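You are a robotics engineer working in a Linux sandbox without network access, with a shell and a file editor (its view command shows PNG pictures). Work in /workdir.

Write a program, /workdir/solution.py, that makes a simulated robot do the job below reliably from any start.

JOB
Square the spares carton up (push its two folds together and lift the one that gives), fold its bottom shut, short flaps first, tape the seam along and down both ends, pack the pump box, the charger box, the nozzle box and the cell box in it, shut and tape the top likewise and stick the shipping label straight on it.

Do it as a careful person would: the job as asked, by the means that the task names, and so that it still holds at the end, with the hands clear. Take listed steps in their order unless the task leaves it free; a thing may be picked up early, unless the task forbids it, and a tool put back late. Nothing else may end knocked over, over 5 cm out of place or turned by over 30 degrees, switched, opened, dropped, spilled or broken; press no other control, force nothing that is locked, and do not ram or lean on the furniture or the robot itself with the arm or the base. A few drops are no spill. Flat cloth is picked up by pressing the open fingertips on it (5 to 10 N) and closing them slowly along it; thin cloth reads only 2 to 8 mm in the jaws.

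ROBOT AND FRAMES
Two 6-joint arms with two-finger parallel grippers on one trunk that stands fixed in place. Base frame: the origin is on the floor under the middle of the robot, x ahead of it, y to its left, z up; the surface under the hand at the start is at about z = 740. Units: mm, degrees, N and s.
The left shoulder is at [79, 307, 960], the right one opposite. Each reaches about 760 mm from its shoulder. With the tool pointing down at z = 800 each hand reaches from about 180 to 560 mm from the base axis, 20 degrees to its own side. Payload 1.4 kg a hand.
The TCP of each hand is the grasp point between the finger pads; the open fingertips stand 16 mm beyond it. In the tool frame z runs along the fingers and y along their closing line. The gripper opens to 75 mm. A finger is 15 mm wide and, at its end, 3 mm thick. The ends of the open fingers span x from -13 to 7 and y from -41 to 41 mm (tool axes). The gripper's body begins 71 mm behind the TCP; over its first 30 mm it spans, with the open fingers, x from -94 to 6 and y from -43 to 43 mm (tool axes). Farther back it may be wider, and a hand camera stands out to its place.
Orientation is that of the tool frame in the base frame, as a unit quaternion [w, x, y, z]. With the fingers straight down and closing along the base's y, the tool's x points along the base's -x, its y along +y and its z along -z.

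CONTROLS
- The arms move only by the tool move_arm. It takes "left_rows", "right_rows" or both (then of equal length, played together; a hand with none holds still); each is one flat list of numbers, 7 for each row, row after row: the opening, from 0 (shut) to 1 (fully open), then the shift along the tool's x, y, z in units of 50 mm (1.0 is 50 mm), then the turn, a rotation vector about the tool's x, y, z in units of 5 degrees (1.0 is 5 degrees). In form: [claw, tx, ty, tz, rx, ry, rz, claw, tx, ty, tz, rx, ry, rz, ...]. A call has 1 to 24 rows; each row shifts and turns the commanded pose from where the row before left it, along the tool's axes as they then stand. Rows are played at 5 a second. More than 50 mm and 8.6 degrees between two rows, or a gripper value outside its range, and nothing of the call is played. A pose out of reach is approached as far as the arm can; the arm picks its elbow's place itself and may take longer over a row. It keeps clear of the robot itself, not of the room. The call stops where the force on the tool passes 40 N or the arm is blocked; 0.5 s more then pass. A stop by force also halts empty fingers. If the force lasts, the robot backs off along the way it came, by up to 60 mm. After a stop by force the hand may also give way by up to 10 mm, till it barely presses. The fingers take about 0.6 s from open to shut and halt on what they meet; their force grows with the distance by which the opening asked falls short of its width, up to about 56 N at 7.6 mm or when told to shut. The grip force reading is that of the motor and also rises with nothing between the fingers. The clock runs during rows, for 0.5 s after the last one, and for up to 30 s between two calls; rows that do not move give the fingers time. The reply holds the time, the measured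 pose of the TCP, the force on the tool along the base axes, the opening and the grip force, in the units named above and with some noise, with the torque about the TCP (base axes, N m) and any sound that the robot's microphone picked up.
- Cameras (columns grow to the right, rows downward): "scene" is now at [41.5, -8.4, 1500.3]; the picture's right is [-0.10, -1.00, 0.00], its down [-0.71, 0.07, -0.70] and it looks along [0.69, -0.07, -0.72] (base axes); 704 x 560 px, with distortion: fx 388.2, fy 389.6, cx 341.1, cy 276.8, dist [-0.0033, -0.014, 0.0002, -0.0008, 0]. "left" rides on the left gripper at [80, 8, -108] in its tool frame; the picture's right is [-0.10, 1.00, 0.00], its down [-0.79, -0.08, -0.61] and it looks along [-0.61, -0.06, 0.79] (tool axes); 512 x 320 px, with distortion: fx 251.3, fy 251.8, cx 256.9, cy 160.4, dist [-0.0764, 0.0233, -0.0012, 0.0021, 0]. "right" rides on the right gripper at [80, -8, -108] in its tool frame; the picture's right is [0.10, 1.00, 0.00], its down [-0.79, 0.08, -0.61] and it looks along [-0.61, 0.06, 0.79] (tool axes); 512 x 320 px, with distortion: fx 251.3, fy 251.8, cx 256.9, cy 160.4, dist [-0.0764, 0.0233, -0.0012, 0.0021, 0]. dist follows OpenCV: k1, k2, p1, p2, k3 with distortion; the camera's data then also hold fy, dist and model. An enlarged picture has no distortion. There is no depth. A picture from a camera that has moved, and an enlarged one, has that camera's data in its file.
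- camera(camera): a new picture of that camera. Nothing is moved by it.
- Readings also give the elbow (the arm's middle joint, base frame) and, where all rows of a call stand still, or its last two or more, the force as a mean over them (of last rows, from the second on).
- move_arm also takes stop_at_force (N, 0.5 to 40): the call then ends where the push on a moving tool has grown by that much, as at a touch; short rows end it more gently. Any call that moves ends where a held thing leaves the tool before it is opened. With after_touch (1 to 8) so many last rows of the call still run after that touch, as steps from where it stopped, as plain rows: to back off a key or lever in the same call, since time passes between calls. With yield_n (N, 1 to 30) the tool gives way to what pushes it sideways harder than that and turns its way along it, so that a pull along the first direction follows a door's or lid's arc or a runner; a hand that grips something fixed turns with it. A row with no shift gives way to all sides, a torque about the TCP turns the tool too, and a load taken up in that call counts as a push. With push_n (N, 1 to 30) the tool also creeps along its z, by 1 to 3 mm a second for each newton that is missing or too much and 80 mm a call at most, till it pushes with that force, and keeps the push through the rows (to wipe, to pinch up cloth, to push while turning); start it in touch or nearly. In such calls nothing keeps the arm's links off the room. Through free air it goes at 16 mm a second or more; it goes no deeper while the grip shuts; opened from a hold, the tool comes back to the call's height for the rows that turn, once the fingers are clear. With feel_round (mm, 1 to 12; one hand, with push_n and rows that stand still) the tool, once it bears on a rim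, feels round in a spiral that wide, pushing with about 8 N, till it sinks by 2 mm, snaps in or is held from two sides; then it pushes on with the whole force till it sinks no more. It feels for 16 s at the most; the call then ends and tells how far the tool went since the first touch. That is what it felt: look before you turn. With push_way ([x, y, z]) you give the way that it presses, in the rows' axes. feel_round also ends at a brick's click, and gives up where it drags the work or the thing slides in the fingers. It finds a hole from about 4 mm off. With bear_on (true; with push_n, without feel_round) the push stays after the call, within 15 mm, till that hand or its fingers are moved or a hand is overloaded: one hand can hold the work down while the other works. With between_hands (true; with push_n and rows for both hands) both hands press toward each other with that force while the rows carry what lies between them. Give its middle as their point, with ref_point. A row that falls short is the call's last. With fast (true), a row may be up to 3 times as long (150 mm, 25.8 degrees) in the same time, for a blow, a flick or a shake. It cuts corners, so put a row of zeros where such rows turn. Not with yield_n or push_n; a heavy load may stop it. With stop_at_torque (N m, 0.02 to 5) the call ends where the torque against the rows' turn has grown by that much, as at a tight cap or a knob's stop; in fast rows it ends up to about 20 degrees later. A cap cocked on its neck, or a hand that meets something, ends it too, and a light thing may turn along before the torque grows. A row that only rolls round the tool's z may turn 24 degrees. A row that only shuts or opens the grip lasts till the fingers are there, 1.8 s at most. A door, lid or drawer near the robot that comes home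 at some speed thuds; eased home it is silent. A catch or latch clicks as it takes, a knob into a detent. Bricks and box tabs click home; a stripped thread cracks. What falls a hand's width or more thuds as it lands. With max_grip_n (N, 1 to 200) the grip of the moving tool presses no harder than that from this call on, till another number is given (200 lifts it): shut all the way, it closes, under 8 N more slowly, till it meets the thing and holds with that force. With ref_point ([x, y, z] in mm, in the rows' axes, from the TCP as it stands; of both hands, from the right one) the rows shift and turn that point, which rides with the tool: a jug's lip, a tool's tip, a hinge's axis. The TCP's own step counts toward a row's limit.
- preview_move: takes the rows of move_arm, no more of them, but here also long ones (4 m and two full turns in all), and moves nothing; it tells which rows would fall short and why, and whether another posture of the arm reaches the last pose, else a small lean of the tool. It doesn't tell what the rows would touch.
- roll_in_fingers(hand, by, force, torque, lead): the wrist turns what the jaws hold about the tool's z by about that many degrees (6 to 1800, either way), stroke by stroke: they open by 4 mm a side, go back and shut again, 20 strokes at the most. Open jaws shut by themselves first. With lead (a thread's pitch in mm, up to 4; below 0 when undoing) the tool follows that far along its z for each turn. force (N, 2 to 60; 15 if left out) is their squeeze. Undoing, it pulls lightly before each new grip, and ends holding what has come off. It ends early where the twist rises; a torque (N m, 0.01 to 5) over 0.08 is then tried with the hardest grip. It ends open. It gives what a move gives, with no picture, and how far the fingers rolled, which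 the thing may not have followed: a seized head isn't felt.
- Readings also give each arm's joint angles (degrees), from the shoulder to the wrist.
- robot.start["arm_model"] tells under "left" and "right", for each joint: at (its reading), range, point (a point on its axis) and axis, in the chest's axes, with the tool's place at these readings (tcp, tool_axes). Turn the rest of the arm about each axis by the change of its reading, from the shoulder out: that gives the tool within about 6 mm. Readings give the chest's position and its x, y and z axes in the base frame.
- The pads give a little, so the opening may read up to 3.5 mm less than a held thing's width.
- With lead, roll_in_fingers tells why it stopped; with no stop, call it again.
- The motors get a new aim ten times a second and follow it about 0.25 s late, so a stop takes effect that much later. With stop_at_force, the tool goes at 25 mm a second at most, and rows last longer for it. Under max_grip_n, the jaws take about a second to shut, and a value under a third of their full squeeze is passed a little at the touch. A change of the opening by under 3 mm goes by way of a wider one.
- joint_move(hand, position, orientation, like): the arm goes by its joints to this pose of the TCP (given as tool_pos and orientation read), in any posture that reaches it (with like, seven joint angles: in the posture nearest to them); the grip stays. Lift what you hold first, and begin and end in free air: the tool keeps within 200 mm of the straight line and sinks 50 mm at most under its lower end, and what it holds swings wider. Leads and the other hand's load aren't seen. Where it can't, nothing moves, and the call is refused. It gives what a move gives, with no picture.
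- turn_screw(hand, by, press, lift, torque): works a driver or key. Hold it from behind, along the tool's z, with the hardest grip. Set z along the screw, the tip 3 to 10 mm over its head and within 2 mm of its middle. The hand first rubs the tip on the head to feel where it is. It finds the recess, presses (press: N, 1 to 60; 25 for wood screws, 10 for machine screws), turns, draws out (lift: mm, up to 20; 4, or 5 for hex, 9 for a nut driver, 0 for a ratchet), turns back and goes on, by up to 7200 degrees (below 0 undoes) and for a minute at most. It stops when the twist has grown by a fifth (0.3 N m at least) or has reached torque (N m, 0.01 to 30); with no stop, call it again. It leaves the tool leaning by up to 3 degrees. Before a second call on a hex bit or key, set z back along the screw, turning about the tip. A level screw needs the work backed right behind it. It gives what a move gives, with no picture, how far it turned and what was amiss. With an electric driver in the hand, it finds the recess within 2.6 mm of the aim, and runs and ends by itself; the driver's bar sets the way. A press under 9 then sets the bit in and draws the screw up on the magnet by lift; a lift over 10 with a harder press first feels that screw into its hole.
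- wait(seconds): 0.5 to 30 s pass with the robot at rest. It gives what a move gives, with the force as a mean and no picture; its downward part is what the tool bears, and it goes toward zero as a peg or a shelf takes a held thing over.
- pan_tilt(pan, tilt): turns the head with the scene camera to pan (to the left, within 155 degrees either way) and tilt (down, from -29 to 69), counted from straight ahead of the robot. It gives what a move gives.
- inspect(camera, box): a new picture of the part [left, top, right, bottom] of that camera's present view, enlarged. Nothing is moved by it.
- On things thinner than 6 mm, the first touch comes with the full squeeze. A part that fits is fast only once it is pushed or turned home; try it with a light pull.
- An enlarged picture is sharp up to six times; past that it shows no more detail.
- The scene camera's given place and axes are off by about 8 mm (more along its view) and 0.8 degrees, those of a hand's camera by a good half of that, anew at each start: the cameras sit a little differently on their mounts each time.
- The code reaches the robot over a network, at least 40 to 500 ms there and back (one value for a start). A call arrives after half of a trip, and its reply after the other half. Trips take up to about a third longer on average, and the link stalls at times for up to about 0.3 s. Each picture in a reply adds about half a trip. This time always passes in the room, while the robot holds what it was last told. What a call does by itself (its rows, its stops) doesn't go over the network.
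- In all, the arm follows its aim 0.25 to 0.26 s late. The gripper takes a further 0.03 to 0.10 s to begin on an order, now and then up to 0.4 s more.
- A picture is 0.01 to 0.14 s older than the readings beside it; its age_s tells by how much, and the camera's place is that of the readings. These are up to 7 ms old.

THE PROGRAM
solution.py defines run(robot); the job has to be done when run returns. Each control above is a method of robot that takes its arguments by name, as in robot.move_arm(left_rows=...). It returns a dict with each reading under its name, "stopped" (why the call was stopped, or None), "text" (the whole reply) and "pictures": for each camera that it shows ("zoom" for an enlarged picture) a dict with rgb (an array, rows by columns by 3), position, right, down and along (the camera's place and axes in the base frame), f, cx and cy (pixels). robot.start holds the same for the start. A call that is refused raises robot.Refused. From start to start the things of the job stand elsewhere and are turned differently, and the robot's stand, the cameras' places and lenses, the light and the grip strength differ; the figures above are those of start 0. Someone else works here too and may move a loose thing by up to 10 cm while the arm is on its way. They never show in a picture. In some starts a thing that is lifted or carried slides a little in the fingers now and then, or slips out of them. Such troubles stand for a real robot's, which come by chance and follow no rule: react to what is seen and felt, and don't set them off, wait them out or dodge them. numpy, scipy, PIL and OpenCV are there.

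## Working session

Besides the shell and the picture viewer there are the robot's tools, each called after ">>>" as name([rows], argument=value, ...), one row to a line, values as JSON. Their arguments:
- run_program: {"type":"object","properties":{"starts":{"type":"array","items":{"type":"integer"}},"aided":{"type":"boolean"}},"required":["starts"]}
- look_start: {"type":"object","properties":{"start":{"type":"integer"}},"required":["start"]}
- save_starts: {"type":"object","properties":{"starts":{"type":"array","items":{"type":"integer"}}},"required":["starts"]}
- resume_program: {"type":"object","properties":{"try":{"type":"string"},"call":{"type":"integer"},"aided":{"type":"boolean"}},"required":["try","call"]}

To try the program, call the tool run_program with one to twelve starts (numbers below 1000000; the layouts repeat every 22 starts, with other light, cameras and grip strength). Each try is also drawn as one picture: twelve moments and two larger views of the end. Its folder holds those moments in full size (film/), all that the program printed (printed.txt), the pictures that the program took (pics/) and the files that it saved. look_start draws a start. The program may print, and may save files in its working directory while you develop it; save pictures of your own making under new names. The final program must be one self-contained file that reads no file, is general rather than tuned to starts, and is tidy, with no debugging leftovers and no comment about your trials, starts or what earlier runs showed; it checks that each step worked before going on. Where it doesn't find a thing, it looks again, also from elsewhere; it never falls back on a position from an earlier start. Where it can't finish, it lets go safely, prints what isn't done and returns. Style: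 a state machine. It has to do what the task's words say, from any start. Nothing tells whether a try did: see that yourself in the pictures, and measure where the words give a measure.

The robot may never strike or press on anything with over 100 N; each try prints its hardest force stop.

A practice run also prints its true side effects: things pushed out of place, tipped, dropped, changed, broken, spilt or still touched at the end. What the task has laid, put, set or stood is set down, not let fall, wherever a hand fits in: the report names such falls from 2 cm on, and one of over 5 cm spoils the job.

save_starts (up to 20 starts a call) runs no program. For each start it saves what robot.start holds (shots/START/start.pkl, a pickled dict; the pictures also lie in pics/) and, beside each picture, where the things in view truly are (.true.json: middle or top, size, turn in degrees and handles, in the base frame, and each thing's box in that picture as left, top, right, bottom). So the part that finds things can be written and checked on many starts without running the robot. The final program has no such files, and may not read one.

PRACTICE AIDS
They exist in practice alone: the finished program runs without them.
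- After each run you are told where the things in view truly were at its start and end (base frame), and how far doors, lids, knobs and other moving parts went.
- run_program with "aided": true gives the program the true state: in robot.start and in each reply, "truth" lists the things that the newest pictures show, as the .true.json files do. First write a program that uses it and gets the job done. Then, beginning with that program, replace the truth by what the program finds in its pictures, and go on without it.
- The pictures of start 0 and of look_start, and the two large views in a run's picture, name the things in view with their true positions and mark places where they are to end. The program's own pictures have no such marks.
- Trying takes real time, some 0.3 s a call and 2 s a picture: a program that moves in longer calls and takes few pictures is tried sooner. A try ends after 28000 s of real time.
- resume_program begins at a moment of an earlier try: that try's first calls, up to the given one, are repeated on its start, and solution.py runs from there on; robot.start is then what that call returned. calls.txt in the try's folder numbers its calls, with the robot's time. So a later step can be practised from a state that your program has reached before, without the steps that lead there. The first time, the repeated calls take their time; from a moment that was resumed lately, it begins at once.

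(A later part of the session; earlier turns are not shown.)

```bash
cd /workdir; ls; wc -l src/*.py dev/hooks.py dev/mock.py dev/build.py; ls runs | tail -8
```

```text
__pycache__
dev
pics
runs
shots
solution.py
src
start0
  118 src/1_geom.py
  251 src/2_arm.py
  170 src/3_things.py
  114 src/4_body.py
    5 src/5_eyes.py
  610 src/6_job.py
  130 dev/hooks.py
   58 dev/mock.py
   21 dev/build.py
 1477 total
044_start18
045_start18
046_start18
047_start18
048_start18
049_start18
050_start18
051_start18
```

```bash
cd /workdir; cat src/1_geom.py src/2_arm.py
```

```text
"""Squares the spares carton up, shuts and tapes its bottom, packs it, shuts and tapes its top, labels it.

The job is a state machine (class Job). Each state looks with the head camera, plans the hands' poses
against a model of the room, acts, and looks again to see whether the step worked.
Units: mm, degrees, N; base frame unless said otherwise.
"""
import itertools
import math
from collections import Counter, namedtuple

import cv2
import numpy as np
from scipy.optimize import least_squares, minimize
from scipy.sparse.csgraph import dijkstra
from scipy.spatial.distance import cdist
from scipy.spatial.transform import Rotation

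# ---------------------------------------------------------------------------------------------- geometry

EYE = np.eye(3)
AHEAD, LEFT, UP = EYE
TABLE_Z = 740.0

Block = namedtuple("Block", "centre axes half")


class Trouble(Exception):
    """A step did not go as it should."""


def vec(*parts):
    return np.array(parts, float)


def unit(v):
    v = np.asarray(v, float)
    return v / np.linalg.norm(v, axis=-1, keepdims=True)


def cos_sin(degrees):
    return np.cos(np.radians(degrees)), np.sin(np.radians(degrees))


def wrap(degrees, period=360):
    return (degrees + period / 2) % period - period / 2


def heading(v):
    return math.degrees(math.atan2(v[1], v[0]))


def turn(axis, degrees):
    """Rotation about an axis; an array of angles gives an array of rotations."""
    x, y, z = unit(axis)
    cross = np.array([[0, -z, y], [z, 0, -x], [-y, x, 0]])
    c, s = cos_sin(np.asarray(degrees, float)[..., None, None])
    return EYE + s * cross + (1 - c) * (cross @ cross)


def yawed(degrees):
    return turn(UP, degrees)


def rotation_vector(axes):
    return np.degrees(Rotation.from_matrix(axes).as_rotvec())


def rotation_of(vector):
    return Rotation.from_rotvec(np.radians(vector)).as_matrix()


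def tool_axes(pointing, closing):
    """Tool frame whose fingers lie along pointing and close as nearly as may be along closing."""
    z = unit(pointing)
    y = unit(closing - z * (closing @ z))
    return np.column_stack([np.cross(y, z), y, z])


def string_of_balls(start, end, count, radius):
    """Balls (x, y, z, radius) along a line; start and end may be arrays of points."""
    share = np.linspace(0, 1, count)[:, None]
    centres = np.asarray(start, float)[..., None, :] * (1 - share) + np.asarray(end, float)[..., None, :] * share
    return np.concatenate([centres, np.full(centres.shape[:-1] + (1,), float(radius))], -1)


def placed(balls, origin, axes):
    """Balls given in a frame, moved to where that frame (or each of an array of frames) stands."""
    centres = balls[:, :3] @ np.swapaxes(axes, -1, -2) + origin[..., None, :]
    return np.concatenate([centres, np.broadcast_to(balls[:, 3:], centres.shape[:-1] + (1,))], -1)


def gaps_to_blocks(balls, blocks):
    """Each ball's distance from the nearest block, below zero inside one."""
    nearest = np.full(balls.shape[:-1], 1e3, np.float32)
    points = balls[..., :3].astype(np.float32).reshape(-1, 3).T
    for block in blocks:
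        axes = block.axes.T.astype(np.float32)
        out = np.abs(axes @ points - (axes @ block.centre)[:, None].astype(np.float32))
        out -= block.half[:, None].astype(np.float32)
        gap = np.sqrt((np.maximum(out, 0) ** 2).sum(0)) + np.minimum(out.max(0), 0)
        np.minimum(nearest, gap.reshape(nearest.shape), out=nearest)
    return nearest - balls[..., 3]


def thinned(balls):
    """Fewer balls that fill about the same room."""
    balls = balls.reshape(-1, 4)
    balls = balls[np.argsort(-balls[:, 3])]
    return balls[np.unique((balls[:, :3] // 24).astype(int), axis=0, return_index=True)[1]] + vec(0, 0, 0, 4)


def gaps_to_balls(balls, others):
    """Each ball's distance from the nearest of the other balls."""
    points = balls[..., :3].reshape(-1, 3)
    gaps = [(cdist(points[k:k + 2000], others[:, :3]) - others[:, 3]).min(1) for k in range(0, len(points), 2000)]
    return np.concatenate(gaps).reshape(balls.shape[:-1]) - balls[..., 3]


# ---------------------------------------------------------------------------------------------- the arms

JOINT_LOW = vec(-148, -88, 26, -88, 2, -118)
JOINT_HIGH = vec(173, 118, 175, 88, 178, 118)
JOINT_STIFFNESS = vec(80, 80, 80, 10, 10, 10)  # N m per radian
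JOINT_TRAVEL = vec(1.0, 0.9, 0.7, 0.5, 0.4, 0.25)  # how much a degree of each joint counts in a route
UPPER_ARM, FOREARM, WRIST, HAND = vec(0, 0, 264), vec(245, 0, 60), vec(74, 0, 0), vec(166.3, 0, -44)
LEVEL = np.array([[0, 0, 1], [0, 1, 0], [-1, 0, 0.0]])  # tool axes with the fingers pointing ahead
FINGERTIP = vec(0, 0, 16)
FULL_OPENING = 75.0
FINGER_EDGES = unit([(0, 0.3, -1), (0, -0.3, -1), (-0.97, 0.3, -1), (-0.97, -0.3, -1)])  # from the tip; they are slippery
TRUNK = [Block(vec(-100, 0, 600), EYE, vec(260, 440, 293)), Block(vec(-35, 0, 1200), EYE, vec(30, 35, 310)),
         Block(vec(10, 0, 1490), EYE, vec(55, 70, 50))]

Load = namedtuple("Load", "balls weight middle")  # what a hand holds, in the tool frame
NO_LOAD = Load(np.zeros((0, 4)), 0.0, np.zeros(3))

# One moment of a contact: the fingertip (or the finger named by finger, -1 or 1 along the tool's y) lies
# on point and pushes with force; into is the direction into the surface.
# how tells whether any part of the finger will do, only its tip, or only its tip so square on that it grips.
ANYHOW, BY_TIP, GRIPPING = range(3)
Touch = namedtuple("Touch", "point into force blocks opening finger how", defaults=(0.0, 0, BY_TIP))
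Plan = namedtuple("Plan", "free pressing axes cost")  # joint angles without and with the push


def hand_balls(side, opening):
    """The gripper in the tool frame, without the last 14 mm of its fingers."""
    parts = [string_of_balls((-44, 0, -110), (-44, 0, -166), 2, 35),
             string_of_balls((15, 0, -118), (55, 8 * side, -118), 3, 8), [[82, 8 * side, -116, 18]]]
    for x in (-4, -44, -84):
        parts += [string_of_balls((x, -35, z), (x, 35, z), 2, 10) for z in (-68, -91)]
    outline = np.vstack([np.linspace((6, 2), (6, -58), 7), np.linspace((-19, 2), (-90, -58), 9),
                         np.linspace((-12, -12), (-40, -54), 4)])
    x, z = outline.T
    for y in (-1, 1):
        parts.append(np.column_stack([x, y * (opening / 2 + 3 + (16 - z) * 0.31), z, 0 * z]))
        if opening > 10:
            parts.append(np.column_stack([x, y * opening / 2 + 0 * z, z, 0 * z])[:16:2])
    return np.vstack(parts)


class Arm:
    """One arm: its geometry, what it was last told and what it holds."""

    def __init__(self, name):
        self.name = name
        self.side = 1 if name == "left" else -1
        self.base = vec(60, 300 * self.side, 960)
        self.told = self.read = None
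        self.opening = FULL_OPENING
        self.width = FULL_OPENING
        self.load = NO_LOAD

    def chain(self, q):
        """The tool's place and axes, the joints' places and the joints' axes."""
        q = np.asarray(q, float)
        way = -self.side
        axes = yawed(way * q[..., 0])
        hinge = axes[..., 1]
        shoulder = self.base + axes @ vec(20, 0, 0)
        axes = axes @ turn(LEFT, q[..., 1])
        elbow = shoulder + axes @ UPPER_ARM
        axes = axes @ turn(LEFT, q[..., 2] - 90)
        wrist = elbow + axes @ FOREARM
        axes = axes @ turn(LEFT, q[..., 3])
        knuckle, swing = wrist + axes @ WRIST, -way * axes[..., 2]
        axes = axes @ yawed(-way * (q[..., 4] - 90)) @ turn(AHEAD, way * q[..., 5])
        points = [self.base + 0 * elbow, shoulder, elbow, wrist, knuckle, knuckle]
        lines = [way * UP + 0 * elbow, hinge, hinge, hinge, swing, way * axes[..., 0]]
        return knuckle + axes @ HAND, axes @ LEVEL, np.stack(points, -2), np.stack(lines, -2)

    def pose(self, q=None):
        return self.chain(self.read if q is None else q)[:2]

    def tip(self):
        place, axes = self.pose()
        return place + axes @ FINGERTIP

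    def joints(self, place, axes):
        """Joint angles for poses; for a pose out of reach the elbow comes out straight, past its limit."""
        way = -self.side
        knuckle = place - axes @ (LEVEL.T @ HAND) - self.base
        swing = np.degrees(np.arctan2(knuckle[..., 1], knuckle[..., 0]))
        rest = yawed(-swing) @ axes @ LEVEL.T
        bend = np.degrees(np.arcsin(np.clip(rest[..., 1, 0], -1, 1)))
        pitch = np.degrees(np.arctan2(-rest[..., 2, 0], rest[..., 0, 0]))
        roll = np.degrees(np.arctan2(-rest[..., 1, 2], rest[..., 1, 1]))
        c, s = cos_sin(pitch)
        out = np.hypot(knuckle[..., 0], knuckle[..., 1]) - 20 - WRIST[0] * c
        high = knuckle[..., 2] + WRIST[0] * s
        span, upper, fore = np.hypot(out, high), UPPER_ARM[2], np.linalg.norm(FOREARM)

        def corner(a, b, opposite):
            return np.degrees(np.arccos(np.clip((a * a + b * b - opposite * opposite) / (2 * a * b), -1, 1)))

        lift = np.degrees(np.arctan2(out, high)) - corner(upper, span, fore)
        elbow = 180 - corner(upper, fore, span) + math.degrees(math.atan2(FOREARM[2], FOREARM[0]))
        return np.stack([way * swing, lift, elbow, wrap(pitch - lift - elbow + 90), 90 - way * bend, way * roll], -1)

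    @staticmethod
    def play_left(q):
        """Degrees to the nearest joint limit."""
        return np.minimum(q - JOINT_LOW, JOINT_HIGH - q).min(-1)

    def give(self, q, point, force):
        """How far the soft joints give way when the hand exerts force at point."""
        _, _, points, lines = self.chain(q)
        torque = (np.cross(np.asarray(point)[..., None, :] - points, force) * lines).sum(-1) / 1000
        return np.degrees(torque / JOINT_STIFFNESS)

    def bearing(self, q):
        """What has to be told for the arm to stand at q with its load."""
        place, axes = self.pose(q)
        return q + self.give(q, place + axes @ self.load.middle, UP * self.load.weight)

    def push(self, point):
        """The force exerted at point, reckoned from how far the joints have given way."""
        weight = 1 / vec(0.4, 0.4, 0.4, 0.06, 0.06, 0.06) * np.radians(JOINT_STIFFNESS)
        each = np.column_stack([self.give(self.read, point, force) * weight for force in EYE])
        return np.linalg.lstsq(each, (self.told - self.bearing(self.read)) * weight, rcond=None)[0]

    def balls(self, q=None, opening=None):
        """The arm and its load as balls, and for each the share of the usual clearance that it needs."""
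        place, axes, points, _ = self.chain(self.read if q is None else q)
        hand = hand_balls(self.side, self.width if opening is None else opening)
        balls = np.concatenate([placed(np.vstack([hand, self.load.balls]), place, axes),
                                string_of_balls(points[..., 4, :], points[..., 3, :], 2, 36),
                                string_of_balls(points[..., 3, :], points[..., 2, :], 6, 42)], -2)
        need = np.ones(balls.shape[-2])
        need[:len(hand)] = np.minimum(1, 0.1 + (16 - hand[:, 2]) / 100)
        return balls, need

    def clearance(self, q, blocks, others=None, opening=None):
        """Distance from the blocks and, less a wider berth, from the other arm's balls."""
        balls, need = self.balls(q, opening)
        gap = (gaps_to_blocks(balls, list(blocks) + TRUNK) / need).min(-1)
        if others is not None:
            gap = np.minimum(gap, (gaps_to_balls(balls, others) / need).min(-1) - 15)
        return gap

    def any_axes(self, near):
        """A spread of the tool orientations that this arm can take near a point."""
        bend, pitch, roll = np.array(list(itertools.product(range(-77, 78, 11), range(-10, 111, 10),
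                                                            range(-110, 111, 20)))).T
        return yawed(heading(near - self.base)) @ turn(LEFT, pitch) @ yawed(bend) @ turn(AHEAD, roll) @ LEVEL

    def cost(self, free, pressing, blocks, others=None, opening=None, wanted=True):
        """How tight each of some postures is: well under 1 is roomy, 5 is touching or at a joint's limit."""
        play = np.minimum(self.play_left(free), self.play_left(pressing))
        cost = np.full(play.shape, 1e6)
        able = (play > 0) & wanted
        if able.any():
            gap = self.clearance(free[able], blocks, others, opening)
            twist = np.linalg.norm((pressing - free)[able], axis=-1)
            cost[able] = (np.exp(np.minimum((11 - gap) / 7, 12)) + np.exp((5 - play[able]) / 4)
                          + 0.3 * (twist / 25) ** 2)
        return cost

    def touching(self, touch, axes):
        """Joint angles, without and with the push, for a touch made with the tool turned to axes."""
        tip = touch.point - touch.into * (np.abs(touch.into @ axes) @ vec(6, 3, 0))[..., None]
        free = self.joints(tip - axes @ (FINGERTIP + vec(0, touch.finger * touch.opening / 2, 0)), axes)
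        return free, free + self.give(free, tip, touch.force)

    def plan(self, touches, choices=None, others=None, swivel=24):
        """The roomiest run of tool orientations for a run of touches.

        choices holds the orientations allowed (one array, or one for each touch, matched by index), others
        the other arm's balls at each touch; the choice changes by swivel degrees a touch at the most.
        """
        if choices is None:
            choices = self.any_axes(touches[len(touches) // 2].point)
        if np.ndim(choices) == 3:
            choices = [choices] * len(touches)
        flat = choices[0].reshape(-1, 9)
        total, came_from, postures = None, [], []
        for k, touch in enumerate(touches):
            postures.append(self.touching(touch, choices[k]))
            cost = np.zeros(len(choices[k]))
            if touch.how != ANYHOW:
                rake = np.degrees(np.arcsin((-touch.into @ choices[k] @ FINGER_EDGES.T).min(-1)))
                cost += np.exp((10 - rake) / 6)
            if touch.how == GRIPPING:
                slant = np.degrees(np.arccos(choices[k][..., 2] @ touch.into * 0.9999))
                cost += np.exp(np.minimum(slant - 33, 50) / 5)
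            cost += self.cost(*postures[-1], touch.blocks, None if others is None else others[k], touch.opening,
                              cost < 8)
            if total is not None:
                best = np.argsort(total)[:300]
                apart = np.degrees(np.arccos(np.clip((flat @ flat[best].T - 1) / 2, -1, 1)))
                ways = total[best] + np.where(apart <= swivel + 0.5, 0.15 * (apart / 20) ** 2, 1e6)
                came_from.append(best[ways.argmin(1)])
                cost = cost + ways.min(1)
            total = cost
        picks = [int(total.argmin())]
        for back in reversed(came_from):
            picks.insert(0, back[picks[0]])
        return Plan(*(np.array([postures[k][part][i] for k, i in enumerate(picks)]) for part in (0, 1)),
                    np.array([choices[k][i] for k, i in enumerate(picks)]), float(total.min()) / len(touches))

    def line(self, start, end):
        """Joint angles that take the tool along a straight line."""
        (a, first), (b, last) = self.pose(start), self.pose(end)
        swing = rotation_vector(last @ first.T)
        count = 1 + int(max(np.linalg.norm(b - a) / 25, np.linalg.norm(swing) / 8))
        share = np.arange(1, count + 1)[:, None] / count
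        return self.joints(a + (b - a) * share, rotation_of(swing * share) @ first)

    def shifted(self, q, shift):
        place, axes = self.pose(q)
        return self.joints(place + shift, axes)

    def route(self, goal, blocks, others, berth=22.0):
        """Joint angles that lead from where the arm is to goal, clear of everything; None if there are none."""
        ends = np.array([np.clip(self.read, JOINT_LOW, JOINT_HIGH), goal])
        end_places, end_gaps = self.pose(ends)[0], self.clearance(ends, blocks, others)

        def clear(q):
            near = cdist(self.pose(q)[0], end_places) * 0.15 + end_gaps - 1.5
            return self.clearance(q, blocks, others) >= np.minimum(berth, near.min(1))

        def leg_clear(a, b):
            return clear(np.linspace(a, b, 2 + int(np.abs((b - a) * JOINT_TRAVEL).max() / 1.5))).all()

        if leg_clear(*ends):
            return ends[1:]
        chance = np.random.default_rng(0)
        for spread in (22, 45):
            between = ends[0] + (ends[1] - ends[0]) * chance.uniform(-0.1, 1.1, (500, 1)).clip(0, 1)
            between = between + chance.normal(0, spread, (500, 6)) * chance.uniform(0.3, 1, (500, 1))
            between = between[self.play_left(between) > 3]
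            nodes = np.vstack([ends, between[clear(between)][:160]])
            lengths = cdist(nodes * JOINT_TRAVEL, nodes * JOINT_TRAVEL) + 6
            known = set()
            for _ in range(400):
                before = dijkstra(lengths, indices=0, return_predecessors=True)[1]
                if before[1] < 0:
                    break
                way = [1]
                while way[0]:
                    way.insert(0, before[way[0]])
                for a, b in zip(way, way[1:]):
                    if (a, b) not in known and not leg_clear(nodes[a], nodes[b]):
                        lengths[a, b] = lengths[b, a] = 0
                        break
                    known.add((a, b))
                else:
                    return nodes[way[1:]]
        return None
```

```bash
cd /workdir; cat src/3_things.py src/4_body.py src/5_eyes.py
```

```text
# ---------------------------------------------------------------------------------------------- the things

HALF_LENGTH, HALF_WIDTH, HALF_HEIGHT = 121.75, 86.75, 50.75  # the carton, to the middle of its card
CARD = 3.5
FLAP = 86.0
SHORT_HINGE = 47.0
SIDES = {"left": (0, 1), "right": (0, -1), "far": (1, 0), "near": (-1, 0)}  # outward, across and along
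SHORT_FLAPS, LONG_FLAPS = ("left", "right"), ("far", "near")


def sheet(start, end, reach):
    """The four corners of a sheet that reaches out from the edge start-end."""
    return np.array([start, end, end + reach, start + reach])


def sheet_block(corners):
    first, second = corners[1] - corners[0], corners[3] - corners[0]
    axes = np.column_stack([unit(first), unit(second), unit(np.cross(first, second))])
    return Block(corners.mean(0), axes, vec(np.linalg.norm(first), np.linalg.norm(second), CARD) / 2)


class Tube:
    """The carton as it lies on one long wall, from flat (angle 0) to square (angle 90)."""

    def __init__(self, x, y, yaw, angle):
        self.foot = vec(x, y, TABLE_Z + CARD / 2)  # the middle of the wall that lies on the table
        self.yaw, self.angle = yaw, angle
        self.ahead, self.along = yawed(yaw)[:, 0], yawed(yaw)[:, 1]

    def bent(self, angle):
        return Tube(*self.foot[:2], self.yaw, angle)

    def slope(self):
        c, s = cos_sin(self.angle)
        return UP * s - self.along * c

    def on_wall(self, side, up):
        """A point on the outside of the left (1) or right (-1) wall, and the direction into that wall."""
        into = side * np.cross(self.ahead, self.slope())
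        return self.foot + self.along * side * HALF_LENGTH + self.slope() * up - into * CARD / 2, into

    def sheets(self):
        low = [self.foot + self.along * side * HALF_LENGTH for side in (1, -1)]
        high = [corner + self.slope() * 2 * HALF_WIDTH + UP * max(0, CARD - self.angle / 4) for corner in low]
        walls = ((low[0], low[1], HALF_HEIGHT), (high[0], high[1], HALF_HEIGHT),
                 (low[0], high[0], SHORT_HINGE), (low[1], high[1], SHORT_HINGE))
        return [sheet(a - self.ahead * (hinge + FLAP), b - self.ahead * (hinge + FLAP),
                      self.ahead * 2 * (hinge + FLAP)) for a, b, hinge in walls]

    def blocks(self):
        return [sheet_block(corners) for corners in self.sheets()]

    def middle(self):
        return self.foot + self.slope() * HALF_WIDTH


class Carton:
    """The squared carton standing on its lower flaps (stilts) or on its shut bottom.

    flaps holds how far each upper flap is folded inward; yaw 0 puts the seam along the base's y.
    """

    def __init__(self, x, y, yaw, stilts, flaps=None):
        self.yaw, self.stilts = yaw, stilts
        self.centre = vec(x, y, TABLE_Z + HALF_HEIGHT + (FLAP if stilts else CARD / 2))
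        self.axes = yawed(yaw)
        self.across, self.along = self.axes[:, 0], self.axes[:, 1]
        self.flaps = dict.fromkeys(SIDES, 0.0) | (flaps or {})
        self.top = self.centre + UP * (HALF_HEIGHT + CARD / 2)

    def folded(self, **flaps):
        return Carton(*self.centre[:2], self.yaw, self.stilts, self.flaps | flaps)

    def moved(self, x, y, yaw):
        return Carton(x, y, yaw, self.stilts, self.flaps)

    def hinge(self, side):
        """The middle of a flap's hinge, the outward direction there, and half the hinge."""
        out = self.axes[:, :2] @ SIDES[side]
        if side in SHORT_FLAPS:
            return self.centre + out * HALF_LENGTH + UP * SHORT_HINGE, out, self.across * (HALF_WIDTH - CARD)
        return self.centre + out * HALF_WIDTH + UP * HALF_HEIGHT, out, self.along * (HALF_LENGTH - CARD / 2)

    def on_flap(self, side, up, aside=0.0):
        """A point on the outside of a flap, and the direction into the flap."""
        middle, out, half = self.hinge(side)
        c, s = cos_sin(self.flaps[side])
        into = -out * c - UP * s
        return middle + (UP * c - out * s) * up + unit(half) * aside - into * CARD / 2, into

    def flap_sheet(self, side):
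        middle, out, half = self.hinge(side)
        c, s = cos_sin(self.flaps[side])
        return sheet(middle - half, middle + half, (UP * c - out * s) * FLAP)

    def wall_sheet(self, side):
        middle, _, half = self.hinge(side)
        half = unit(half) * (HALF_WIDTH if side in SHORT_FLAPS else HALF_LENGTH)
        return sheet(middle - half, middle + half, UP * (TABLE_Z - middle[2]))

    def sheets(self):
        return [self.flap_sheet(side) for side in SIDES] + [self.wall_sheet(side) for side in SIDES]

    def blocks(self):
        return [sheet_block(corners) for corners in self.sheets()]


ROLLER, ROLL, GUN_MIDDLE = vec(141, -50, 0), vec(50, 8, 0), vec(25, 0, -3)  # in the gun's own frame
ROLLER_RADIUS = 12.5
GUN_WEIGHT = 4.8
GUN_BALLS = np.vstack([string_of_balls(ROLLER - UP * 14, ROLLER + UP * 14, 3, 13), [[112, -32, 0, 22]],
                       [[*(ROLL + yawed(a) @ AHEAD * 27), 29] for a in range(0, 360, 45)],
                       string_of_balls((-15, -17, 0), (-140, -17, 0), 6, 16)])


class Gun:
    """The tape gun as it lies on the table; its own x runs from the handle to the roller."""

    def __init__(self, x, y, yaw):
        self.origin, self.yaw, self.axes = vec(x, y, TABLE_Z + 29), yaw, yawed(yaw)

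    def blocks(self):
        parts = ((ROLL, (54, 54, 29)), ((120, -38, 0), (34, 25, 29)), ((-78, -17, 0), (76, 13, 17)))
        return [Block(self.origin + self.axes @ middle, self.axes, vec(*half)) for middle, half in parts]


class Grip:
    """Where the tool sits on the gun's handle: with its camera to the rear, or to the roll as for taping."""

    def __init__(self, for_taping, lean):
        c, s = cos_sin(lean)
        self.place = vec(-55 if for_taping else -70, -17, -6)
        self.axes = tool_axes(AHEAD * s - UP * c, -LEFT if for_taping else LEFT)
        self.load = Load(placed(GUN_BALLS, -self.place @ self.axes, self.axes.T), GUN_WEIGHT,
                         (GUN_MIDDLE - self.place) @ self.axes)

    def tool_pose(self, origin, axes):
        return origin + axes @ self.place, axes @ self.axes

    def gun_pose(self, place, axes):
        axes = axes @ self.axes.T
        return place - axes @ self.place, axes


def taping_axes(along, tilt):
    """The gun's axes as it rolls along a direction, roller down, its handle tilted forward by tilt."""
    c, s = cos_sin(tilt)
    x, y = -UP * c - along * s, UP * s - along * c
    return np.column_stack([x, y, np.cross(x, y)])


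BOX_SIZES = {"pump": vec(105, 36, 34), "charger": vec(85, 46, 34), "nozzle": vec(70, 44, 28), "cell": vec(60, 36, 22)}
LABEL_SIZE = vec(114, 76)
LABEL_Z = 815.0


def box_block(name, x, y, yaw, floor=TABLE_Z):
    return Block(vec(x, y, floor + BOX_SIZES[name][2] / 2), yawed(yaw), BOX_SIZES[name] / 2)


def leaflet_blocks(x, y, yaw):
    """The leaflet's easel, from the middle of its foot."""
    leaning = yawed(yaw) @ turn(LEFT, 20)
    return [Block(vec(x, y, TABLE_Z) + leaning @ vec(40, 0, 141), leaning, vec(40, 210, 141))]


def feeder_block(label):
    return Block(label.centre + label.axes @ vec(26, 0, -38), label.axes, vec(59, 60, 37))


# ---------------------------------------------------------------------------------------------- moving

class Slipped(Trouble):
    """What a hand held has left it."""


class Body:
    """Sends joint paths to the robot and keeps its readings."""

    def __init__(self, robot):
        self.robot = robot
        self.left, self.right = self.arms = Arm("left"), Arm("right")
        self.sounds = ""
        self.take(robot.start)
        for arm in self.arms:
            arm.told = arm.read

    def other(self, arm):
        return self.right if arm is self.left else self.left

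    def take(self, reply):
        for arm in self.arms:
            if arm.name + "_joint angles" in reply:
                arm.read = np.delete(np.array(reply[arm.name + "_joint angles"], float), 2)
                arm.width = reply[arm.name + "_grip_width"]
        self.sounds += str(reply.get("heard") or "")
        return reply

    def wait(self, seconds):
        self.take(self.robot.wait(seconds=seconds))

    def reset(self, arm):
        """Tells the arm to stand where it is, so that the commanded pose is known again."""
        q = np.clip(arm.read, JOINT_LOW + 1, JOINT_HIGH - 1)
        place, axes = arm.pose(q)
        x, y, z, w = Rotation.from_matrix(axes).as_quat().tolist()
        try:
            self.take(self.robot.joint_move(hand=arm.name, position=place.tolist(), orientation=[w, x, y, z],
                                            like=np.insert(q, 2, 0).tolist()))
        except self.robot.Refused:
            return
        arm.told = q

    @staticmethod
    def rows(arm, joints, opening):
        """move_arm's rows that take the arm's commanded pose through these joint angles."""
        places, axes = arm.pose(np.vstack([arm.told, joints]))
        shifts = np.einsum("ni,nij->nj", np.diff(places, axis=0), axes[:-1]) / 50
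        swings = rotation_vector(np.swapaxes(axes[:-1], 1, 2) @ axes[1:]) / 5
        return np.column_stack([np.full(len(shifts), opening / FULL_OPENING), shifts, swings])

    @staticmethod
    def spread(starts, paths, pace):
        """Cuts paths of equally many legs into rows of about pace mm."""
        rows = {arm: [] for arm in paths}
        for k in range(len(next(iter(paths.values())))):
            legs = {arm: (path[k - 1] if k else starts[arm], path[k]) for arm, path in paths.items()}
            count = 1
            for arm, (a, b) in legs.items():
                places, axes = arm.pose(np.linspace(a, b, 9))
                shift = np.linalg.norm(np.diff(places, axis=0), axis=1).max()
                swing = np.linalg.norm(rotation_vector(np.swapaxes(axes[:-1], 1, 2) @ axes[1:]), axis=1).max()
                count = max(count, math.ceil(8 * max(shift / pace, swing / min(8.0, pace / 3))))
            for arm, (a, b) in legs.items():
                rows[arm].extend(np.linspace(a, b, count + 1)[1:])
        return {arm: np.array(joints) for arm, joints in rows.items()}

    def move(self, paths, pace=15.0, settle=2, jolts=1, **options):
        """Plays joint paths, one for each arm named, together; then stands still for settle rows.

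        It goes on after as many stops by force as jolts says.
        """
        paths = {arm: np.clip(np.reshape(path, (-1, 6)), JOINT_LOW + 0.3, JOINT_HIGH - 0.3)
                 for arm, path in paths.items()}
        left_over = self.spread({arm: arm.told for arm in paths}, paths, pace)
        left_over = {arm: np.vstack([joints] + [joints[-1]] * settle) for arm, joints in left_over.items()}
        while len(next(iter(left_over.values()))):
            rows = {arm.name + "_rows": self.rows(arm, joints[:24], arm.opening).ravel().tolist()
                    for arm, joints in left_over.items()}
            reply = self.take(self.robot.move_arm(**rows, **options))
            for arm, joints in left_over.items():
                arm.told = arm.read if reply["stopped"] else joints[:24][-1]
            if reply["stopped"]:
                jolts -= "left the tool" not in reply["stopped"]
                if jolts < 0:
                    raise Trouble(reply["stopped"])
                if "left the tool" in reply["stopped"] and any(
                        arm.load is not NO_LOAD and f"({arm.name}" in reply["stopped"] for arm in paths):
                    raise Slipped(reply["stopped"])
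                row = int(reply["stopped"].split("row")[1].split()[0].strip(":,"))
                rest = {arm: joints[min(row, len(joints) - 1):] for arm, joints in left_over.items()}
                left_over = self.spread({arm: arm.told for arm in paths}, rest, pace + 1)
            elif "out of reach" in reply["text"]:
                for arm in paths:
                    self.reset(arm)
                raise Trouble("a pose was out of reach")
            else:
                left_over = {arm: joints[24:] for arm, joints in left_over.items()}

    def grip(self, arm, opening, force=200):
        """Opens or shuts one hand where it stands."""
        arm.opening = opening
        self.move({arm: arm.told}, settle=6 if force < 200 else 4, max_grip_n=force)

    def trim(self, arm, q, rounds=2):
        """Goes to q in free air and takes out the sag of the joints."""
        self.move({arm: arm.bearing(q)})
        for _ in range(rounds):
            miss = arm.pose(q)[0] - arm.pose()[0]
            if np.linalg.norm(miss) < 1.5:
                break
            self.move({arm: arm.shifted(arm.told, miss.clip(-12, 12))})


class Eyes:
    def __init__(self, body):
        self.body = body
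```

```bash
cd /workdir; sed -n 1,330p src/6_job.py
```

```text
# ---------------------------------------------------------------------------------------------- the job

PARKED = vec(-75, -25, 140, 0, 90, 0)  # both arms stand aside like this, out of the head camera's way
TABLE = Block(vec(600, 0, TABLE_Z - 40), EYE, vec(430, 1200, 40))
NO_FORCE = np.zeros(3)
ROOMY = 6.0  # a plan that costs more than this is not tried
CARRY_YAW, TAPING_YAW = 8.0, 31.0  # how the carton is turned for lifting it, and for taping it
MOST_VISITS = 9
TAPING_GRIP, CARRYING_GRIPS = Grip(True, 15), [Grip(False, lean) for lean in (10, 22, 34)]

# The roller's way over the carton: its place along the seam and above the top, the gun's forward tilt,
# and the roller's push along the seam and upward.
UP_THE_END = [(-160, -48, -25, 0, 0), (-136, -48, -25, 4.5, 0), (-136, -28, -25, 4.5, 0), (-136, -6, -25, 4.5, 0)]
ON_TO_THE_TOP = [(-135, 6, -25, 3, 0), (-129, 19, -20, 1, 0), (-114, 19, -10, 0, 0), (-110, 12.5, 0, 0, -8),
                 (-80, 12.5, 0, 1, -8), (-50, 12.5, 0, 1, -8)]
ALONG_THE_TOP = [(-15, 12.5, 0, 1, -8), (20, 12.5, 5, 1, -8), (55, 12.5, 15, 1, -8), (90, 12.5, 30, 1, -6),
                 (117, 12.5, 45, 1, -5)]
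DOWN_THE_END = [(130, 11, 50, -1, -3), (135, 4, 52, -3, -1), (136, -8, 53, -4.5, -1), (136, -28, 53, -4.5, -1),
                (136, -48, 53, -4.5, -1), (136, -48, 45, -4.5, 0), (137, -48, 35, -4, 0), (140, -48, 25, -3, 0)]
OFF_THE_END = [(150, -44, 30, 0, 0), (170, 0, 30, 0, 0), (160, 60, 20, 0, 0)]


class Job:
    """The state machine: each state does one step and names the next."""

    def __init__(self, robot):
        self.body = Body(robot)
        self.left, self.right = self.body.arms
        self.eyes = Eyes(self.body)
        self.carton = self.gun = self.gun_home = self.label = self.leaflet = self.spot = self.grip = None
        self.boxes = {}
        self.bottom_taped = False
        self.visits = Counter()

    def run(self):
        state = self.survey
        while state:
            state = self.step(state)

    def step(self, state):
        """Runs one state. After trouble the hands come clear and the state looks and tries again."""
        name = state.__name__
        self.visits[name] += 1
        if self.visits[name] > MOST_VISITS:
            return self.give_up
        try:
            return state()
        except Trouble as trouble:
            print(f"{name}: {trouble}")
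            self.come_clear()
            return self.square if name in ("pop_open", "raise_walls") else state

    def give_up(self):
        print("not done")

    def come_clear(self):
        """Takes the push off, draws the hands back and parks them."""
        busy = [arm for arm in self.body.arms if np.abs(arm.told - PARKED).max() > 8]
        for arm in busy:
            self.body.reset(arm)
        for arm in busy:
            try:
                back = UP - arm.pose()[1][:, 2]
                self.body.move({arm: arm.bearing(arm.line(arm.read, arm.shifted(arm.read, back * 30)))}, pace=10.0)
                self.park(arm)
            except Trouble as trouble:
                print(f"the {arm.name} arm did not come clear: {trouble}")

    # ---- the room, and getting about in it

    def room(self, but=None):
        """Everything that stands about, apart from the carton and from the thing named."""
        blocks = [TABLE] + leaflet_blocks(*self.leaflet) + [feeder_block(self.label)]
        blocks += [block for name, block in self.boxes.items() if name != but]
        if self.gun and but != "gun":
            blocks += self.gun.blocks()
        return blocks

    def travel(self, arm, goal, but=None, pace=40.0):
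        """Takes one arm to goal through free air."""
        other = self.body.other(arm)
        blocks = self.room(but) + self.carton.blocks()
        way = arm.route(goal, blocks, other.balls()[0])
        if way is None:
            raise Trouble(f"no way for the {arm.name} arm")
        self.body.move({arm: arm.bearing(way)}, pace=pace if arm.load is NO_LOAD else 25.0)

    def park(self, *arms):
        for arm in arms or self.body.arms:
            if np.abs(arm.told - PARKED).max() > 8:
                self.travel(arm, PARKED)

    def backed_off(self, arm, q, away, blocks, opening=None):
        """The roomiest posture a little way back from a touch."""
        back = -arm.pose(q)[1][:, 2]
        shifts = [unit(way) * far for way in (away, away + back, away + UP, away + back + UP, 3 * away + back)
                  for far in (18, 30, 45)]
        choices = np.array([arm.shifted(q, shift) for shift in shifts])
        return choices[np.argmin(arm.cost(choices, choices, blocks, opening=opening)
                                 + np.exp(-np.array(shifts) @ away / 6) * 3)]

    def pair(self, what, left, right, left_choices=None, right_choices=None, swivel=(24, 24)):
        """Plans both hands' touches so that they keep clear of each other; whichever first is better."""
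        jobs = {self.left: (left, left_choices, swivel[0]), self.right: (right, right_choices, swivel[1])}
        best = None
        for first, second in (self.body.arms, self.body.arms[::-1]):
            touches, choices, turn_limit = jobs[first]
            plans = {first: first.plan(touches, choices, swivel=turn_limit)}
            others = [thinned(first.balls(q, touch.opening)[0]) for q, touch in zip(plans[first].free, touches)]
            touches, choices, turn_limit = jobs[second]
            plans[second] = second.plan(touches, choices, others, turn_limit)
            if best is None or total_cost(plans) < total_cost(best):
                best = plans
            if total_cost(best) < 1:
                break
        self.note(what, best)
        return best

    def note(self, what, plans):
        pass

    def engage(self, plans, touches, away=()):
        """Brings the hands to just short of their first touch, then on to it."""
        if total_cost(plans) > ROOMY:
            raise Trouble("no room for the hands")
        for arm, plan in plans.items():
            touch = touches[arm][0]
            arm.opening = arm.width = touch.opening
            way = away[arm] if arm in away else -touch.into
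            self.travel(arm, self.backed_off(arm, plan.free[0], way, touch.blocks, touch.opening))
        self.body.move({arm: plan.free[0] for arm, plan in plans.items()}, pace=8.0)

    def play(self, plans, what, pace=8.0):
        for k in range(len(next(iter(plans.values())).free)):
            self.body.move({arm: plan.pressing[k] for arm, plan in plans.items()}, pace=pace)
            self.trace(what, k)

    def let_go(self, away):
        """Takes the push off and backs each hand off, in the direction given for it."""
        self.body.move({arm: arm.read for arm in away}, pace=10.0, settle=1)
        blocks = self.room() + self.carton.blocks()
        self.body.move({arm: self.backed_off(arm, arm.told, way, blocks) for arm, way in away.items()}, pace=10.0)

    def feel_table(self, postures):
        """Sets the fingertips on the table, lifts them a hair and tells how far off each arm's height is."""
        down = {}
        for arm, q in postures.items():
            place, axes = arm.pose(q)
            down[arm] = arm.shifted(q, UP * (TABLE_Z + 2 - (place + axes @ FINGERTIP)[2]))
        self.body.move({arm: arm.shifted(q, UP * 10) for arm, q in down.items()}, pace=10.0, settle=0)
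        self.body.move({arm: q + arm.give(q, arm.pose(q)[0], -UP * 2.5) for arm, q in down.items()}, pace=3.0)
        level = {arm: float(np.clip(arm.tip()[2] - TABLE_Z - 2, -6, 4)) for arm in down}
        self.trace("table", *level.values())
        self.body.move({arm: arm.shifted(q, UP * (level[arm] + 2)) for arm, q in down.items()}, pace=6.0)
        return {arm: offset + 2 for arm, offset in level.items()}

    # ---- the states

    def survey(self):
        self.body.move({arm: arm.told for arm in self.body.arms}, settle=0)
        for arm in self.body.arms:
            self.body.reset(arm)
        self.eyes.calibrate()
        self.leaflet, self.label, self.gun, self.boxes, self.carton = self.eyes.survey()
        self.gun_home = self.gun
        self.spot = self.work_spot()
        return self.square

    def work_spot(self):
        """Where the carton is to stand: short of the leaflet, between the boxes and the gun."""
        x = np.clip(420, self.leaflet[0] - 235, self.leaflet[0] - 195)
        for y in range(-150, -330, -10):
            ring = Carton(x, y, TAPING_YAW, True).blocks()
            corners = np.vstack([box_corners(block) for block in self.boxes.values()])
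            if gaps_to_blocks(np.column_stack([corners, 0 * corners[:, 0]]), ring).min() > 25 \
                    and y + 100 < corners[:, 1].min():
                break
        return vec(x, y)

    def pop_open(self):
        """Pushes the two folds together and lifts the right one until the creases give."""
        tube = self.carton
        inward = {self.left: -tube.along, self.right: tube.along}
        room = self.room()[1:] + [TABLE._replace(centre=TABLE.centre - UP * 2)]

        def touches(angle, squeeze, aside):
            fold = tube.foot + tube.along * (HALF_LENGTH - 1) + tube.ahead * aside - UP
            lifted = tube.bent(angle).on_wall(-1, 168)[0] + tube.ahead * aside + UP * 1
            line = unit(fold - lifted)
            hold = -tube.along * squeeze * (line @ tube.along) - UP * np.clip(squeeze / 5 - 2, 0, 3)
            return {self.left: Touch(fold, -tube.along, hold, room, how=ANYHOW),
                    self.right: Touch(lifted, tube.along, line * squeeze, room, how=ANYHOW)}

        def plan_at(aside):
            plans = {}
            for arm, way in inward.items():
                leans = itertools.product((22, 28, 33), range(-10, 46, 5), (1, -1))
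                choices = [tool_axes(turn(tube.along, -forward) @ (way * math.tan(math.radians(lean)) - UP),
                                     tube.along * sign) for lean, forward, sign in leans]
                first = touches(0, 22, aside)[arm]
                run_up = first._replace(point=first.point - way * 24)
                plans[arm] = arm.plan([run_up, first, touches(60, 3, aside)[arm]], np.array(choices), swivel=0)
            return total_cost(plans) + abs(aside) / 100, aside, plans

        _, aside, plans = min(map(plan_at, (0, -18, 18, -36, 36)), key=lambda option: option[0])
        self.note("pop", plans)
        if total_cost(plans) > 2 * ROOMY:
            raise Trouble("no room for the hands at the folds")

        def posture(angle, squeeze):
            return {arm: arm.touching(touch._replace(point=touch.point + UP * level[arm]), plans[arm].axes[0])[1]
                    for arm, touch in touches(angle, squeeze, aside).items()}

        level = dict.fromkeys(plans, 0.0)
        beside = {arm: arm.shifted(q, -inward[arm] * 24) for arm, q in posture(0.0, 0.0).items()}
        for arm, q in beside.items():
            arm.opening = 0.0
            self.travel(arm, arm.shifted(q, UP * 40))
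        level = self.feel_table(beside)
        self.body.move(posture(0.0, 0.0), pace=5.0, settle=0)
        self.body.move(posture(0.0, 8.0), pace=6.0)
        hardest = min(27.0, 18.0 + 3 * self.visits["pop_open"])
        for angle in range(0, 55, 6):
            squeeze = hardest - max(0, angle - 12) / 5
            self.body.move(posture(angle, squeeze), pace=10.0, jolts=0)
            felt = self.right.push(self.right.tip()) @ unit(self.left.tip() - self.right.tip())
            self.trace("pop", angle, squeeze, felt)
            if felt < 0.6 * squeeze:
                break
        self.body.move(posture(angle + 15, 3.0), pace=12.0)
        self.trace("pop", angle)
        self.body.wait(4)
        self.body.move(posture(20, 0.0), pace=10.0)
        self.carton = tube.bent(20)
        self.body.move({arm: arm.shifted(arm.told, UP * 25 - inward[arm] * 35) for arm in plans}, pace=10.0)
        self.park()
        return self.square

    def raise_walls(self):
        """The left finger is a stop at the walls' foot; the edge of the right one pushes the top fold toward it."""
        tube, room = self.carton, self.room()
        angles = np.linspace(tube.angle - 4, 112, 9)
        foot = tube.foot + tube.along * (HALF_LENGTH + 1) + UP * 2
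        options = []
        for forward in (0, 15, 30, 45):
            touches, choices = {self.left: [], self.right: []}, []
            for angle in angles:
                bent = tube.bent(angle)
                fold = bent.on_wall(-1, 2 * HALF_WIDTH + CARD / 2)[0]
                push = turn(tube.ahead, max(-23, 8 - 0.42 * angle)) @ tube.along
                down = turn(push, -forward) @ np.cross(push, tube.ahead)
                tip = fold + down * np.clip(fold[2] - TABLE_Z - 12, 8, 28) - push * 6
                force = push * (2.5 if angle < 60 else 1.8)
                touches[self.left].append(Touch(foot, -tube.along, -tube.along * 2 - UP * 2.5, room + bent.blocks()))
                touches[self.right].append(Touch(tip, np.zeros(3), force, room, how=ANYHOW))
                choices.append(tool_axes(down, np.cross(down, push))[None])
            options.append((self.right.plan(touches[self.right], choices).cost + forward / 200, touches, choices))
        _, touches, choices = min(options, key=lambda option: option[0])
        plans = self.pair("raise", touches[self.left], touches[self.right], None, choices, swivel=(0, 24))
        self.engage(plans, touches, {self.right: UP * 0.5 - tube.along})
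        self.play(plans, "raise")
        self.body.wait(6)
        self.body.move({arm: plan.free[:2:-1] for arm, plan in plans.items()}, pace=10.0)
        self.carton = tube.bent(60)
        self.let_go({self.left: tube.along, self.right: UP * 0.5 - tube.along})
        self.park()
        return self.square

    def square(self):
        """Bends the walls far past square and holds them there, so that they spring back to square."""
        tube = self.carton = self.eyes.tube(self.carton)
        if tube.angle < 7:
            return self.pop_open
        if tube.angle < 48:
            return self.raise_walls
        if abs(tube.angle - 90) < 4.5:
            return self.stand
        angles = np.linspace(tube.angle, 135, 2 + int((135 - tube.angle) / 14))
        room, touches = self.room(), {self.left: [], self.right: []}
        for angle, share in zip(angles, np.linspace(0, 1, len(angles))):
            bent = Tube(*(tube.foot - tube.along * 50 * share)[:2], tube.yaw * (1 - share / 2), angle)
            (low, into_left), (high, into_right) = bent.on_wall(1, 80), bent.on_wall(-1, 158)
            force = unit(low - high) * 4.0 * min(1, 0.2 + share * 2)
            touches[self.left].append(Touch(low, into_left, -force, room + bent.blocks()))
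            touches[self.right].append(Touch(high, into_right, force, room + bent.blocks()))
        for arm in touches:
            touches[arm].append(touches[arm][-1]._replace(force=touches[arm][-1].force * 2.5))
        plans = self.pair("square", touches[self.left], touches[self.right])
        self.engage(plans, touches)
        self.play(plans, "square")
        self.body.wait(6)
        back = max(0, int(np.searchsorted(angles, 85)) - 1)
        self.body.move({arm: plan.free[back:][::-1] for arm, plan in plans.items()}, pace=8.0)
        self.carton = Tube(*bent.foot[:2], bent.yaw, 90)
        self.let_go({self.left: tube.along, self.right: -tube.along})
        self.park()
        return self.square

    def carry(self, start, end, roll, reach_down, spins):
        """Holds the carton by its end walls and moves it from start to end, rolling it about its length.

        start and end are (middle, yaw); reach_down tells how far below its middle it reaches at a roll.
        """
        count = 2 + int(max(abs(roll[1] - roll[0]) / 15, abs(end[1] - start[1]) / 12))
        poses = [(start[0], start[1], roll[0])]
        for share in np.linspace(0, 1, count):
            angle = roll[0] + (roll[1] - roll[0]) * share
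            middle = start[0] + (end[0] - start[0]) * share
            middle[2] = TABLE_Z + reach_down(angle) + 20
            poses.append((middle, start[1] + (end[1] - start[1]) * share, angle))
        poses.append((end[0] - UP * 3, end[1], roll[1]))
        spin, tilt = np.array(list(itertools.product(spins, range(-40, 41, 8)))).T
        room, touches, choices = self.room(), {self.left: [], self.right: []}, []
        for middle, yaw, angle in poses:
            axes = yawed(yaw) @ turn(LEFT, angle)
            along = axes[:, 1]
            hull = Block(middle, axes, vec(HALF_WIDTH, HALF_LENGTH, HALF_HEIGHT + FLAP) + CARD / 2)
            for arm, opening in ((self.left, 72.0), (self.right, 0.0)):
                into = -along * arm.side
                touches[arm].append(Touch(middle - into * hull.half[1], into, into * 6.5 + UP * 0.6, room + [hull],
                                          opening, how=GRIPPING))
            choices.append(axes @ turn(LEFT, spin) @ turn(UP, tilt) @ tool_axes(-LEFT, UP))
        return self.pair("carry", touches[self.left], touches[self.right], choices, swivel=(8, 24)), touches

    def carry_out(self, plans, touches, result):
        self.engage(plans, touches)
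        for k in range(len(touches[self.left])):
            self.body.move({arm: plan.pressing[k] for arm, plan in plans.items()}, pace=10.0)
            self.trace("carry", k)
            if not getattr(self,'mock',0) and not 215 < np.linalg.norm(self.left.tip() - self.right.tip()) < 285:
```

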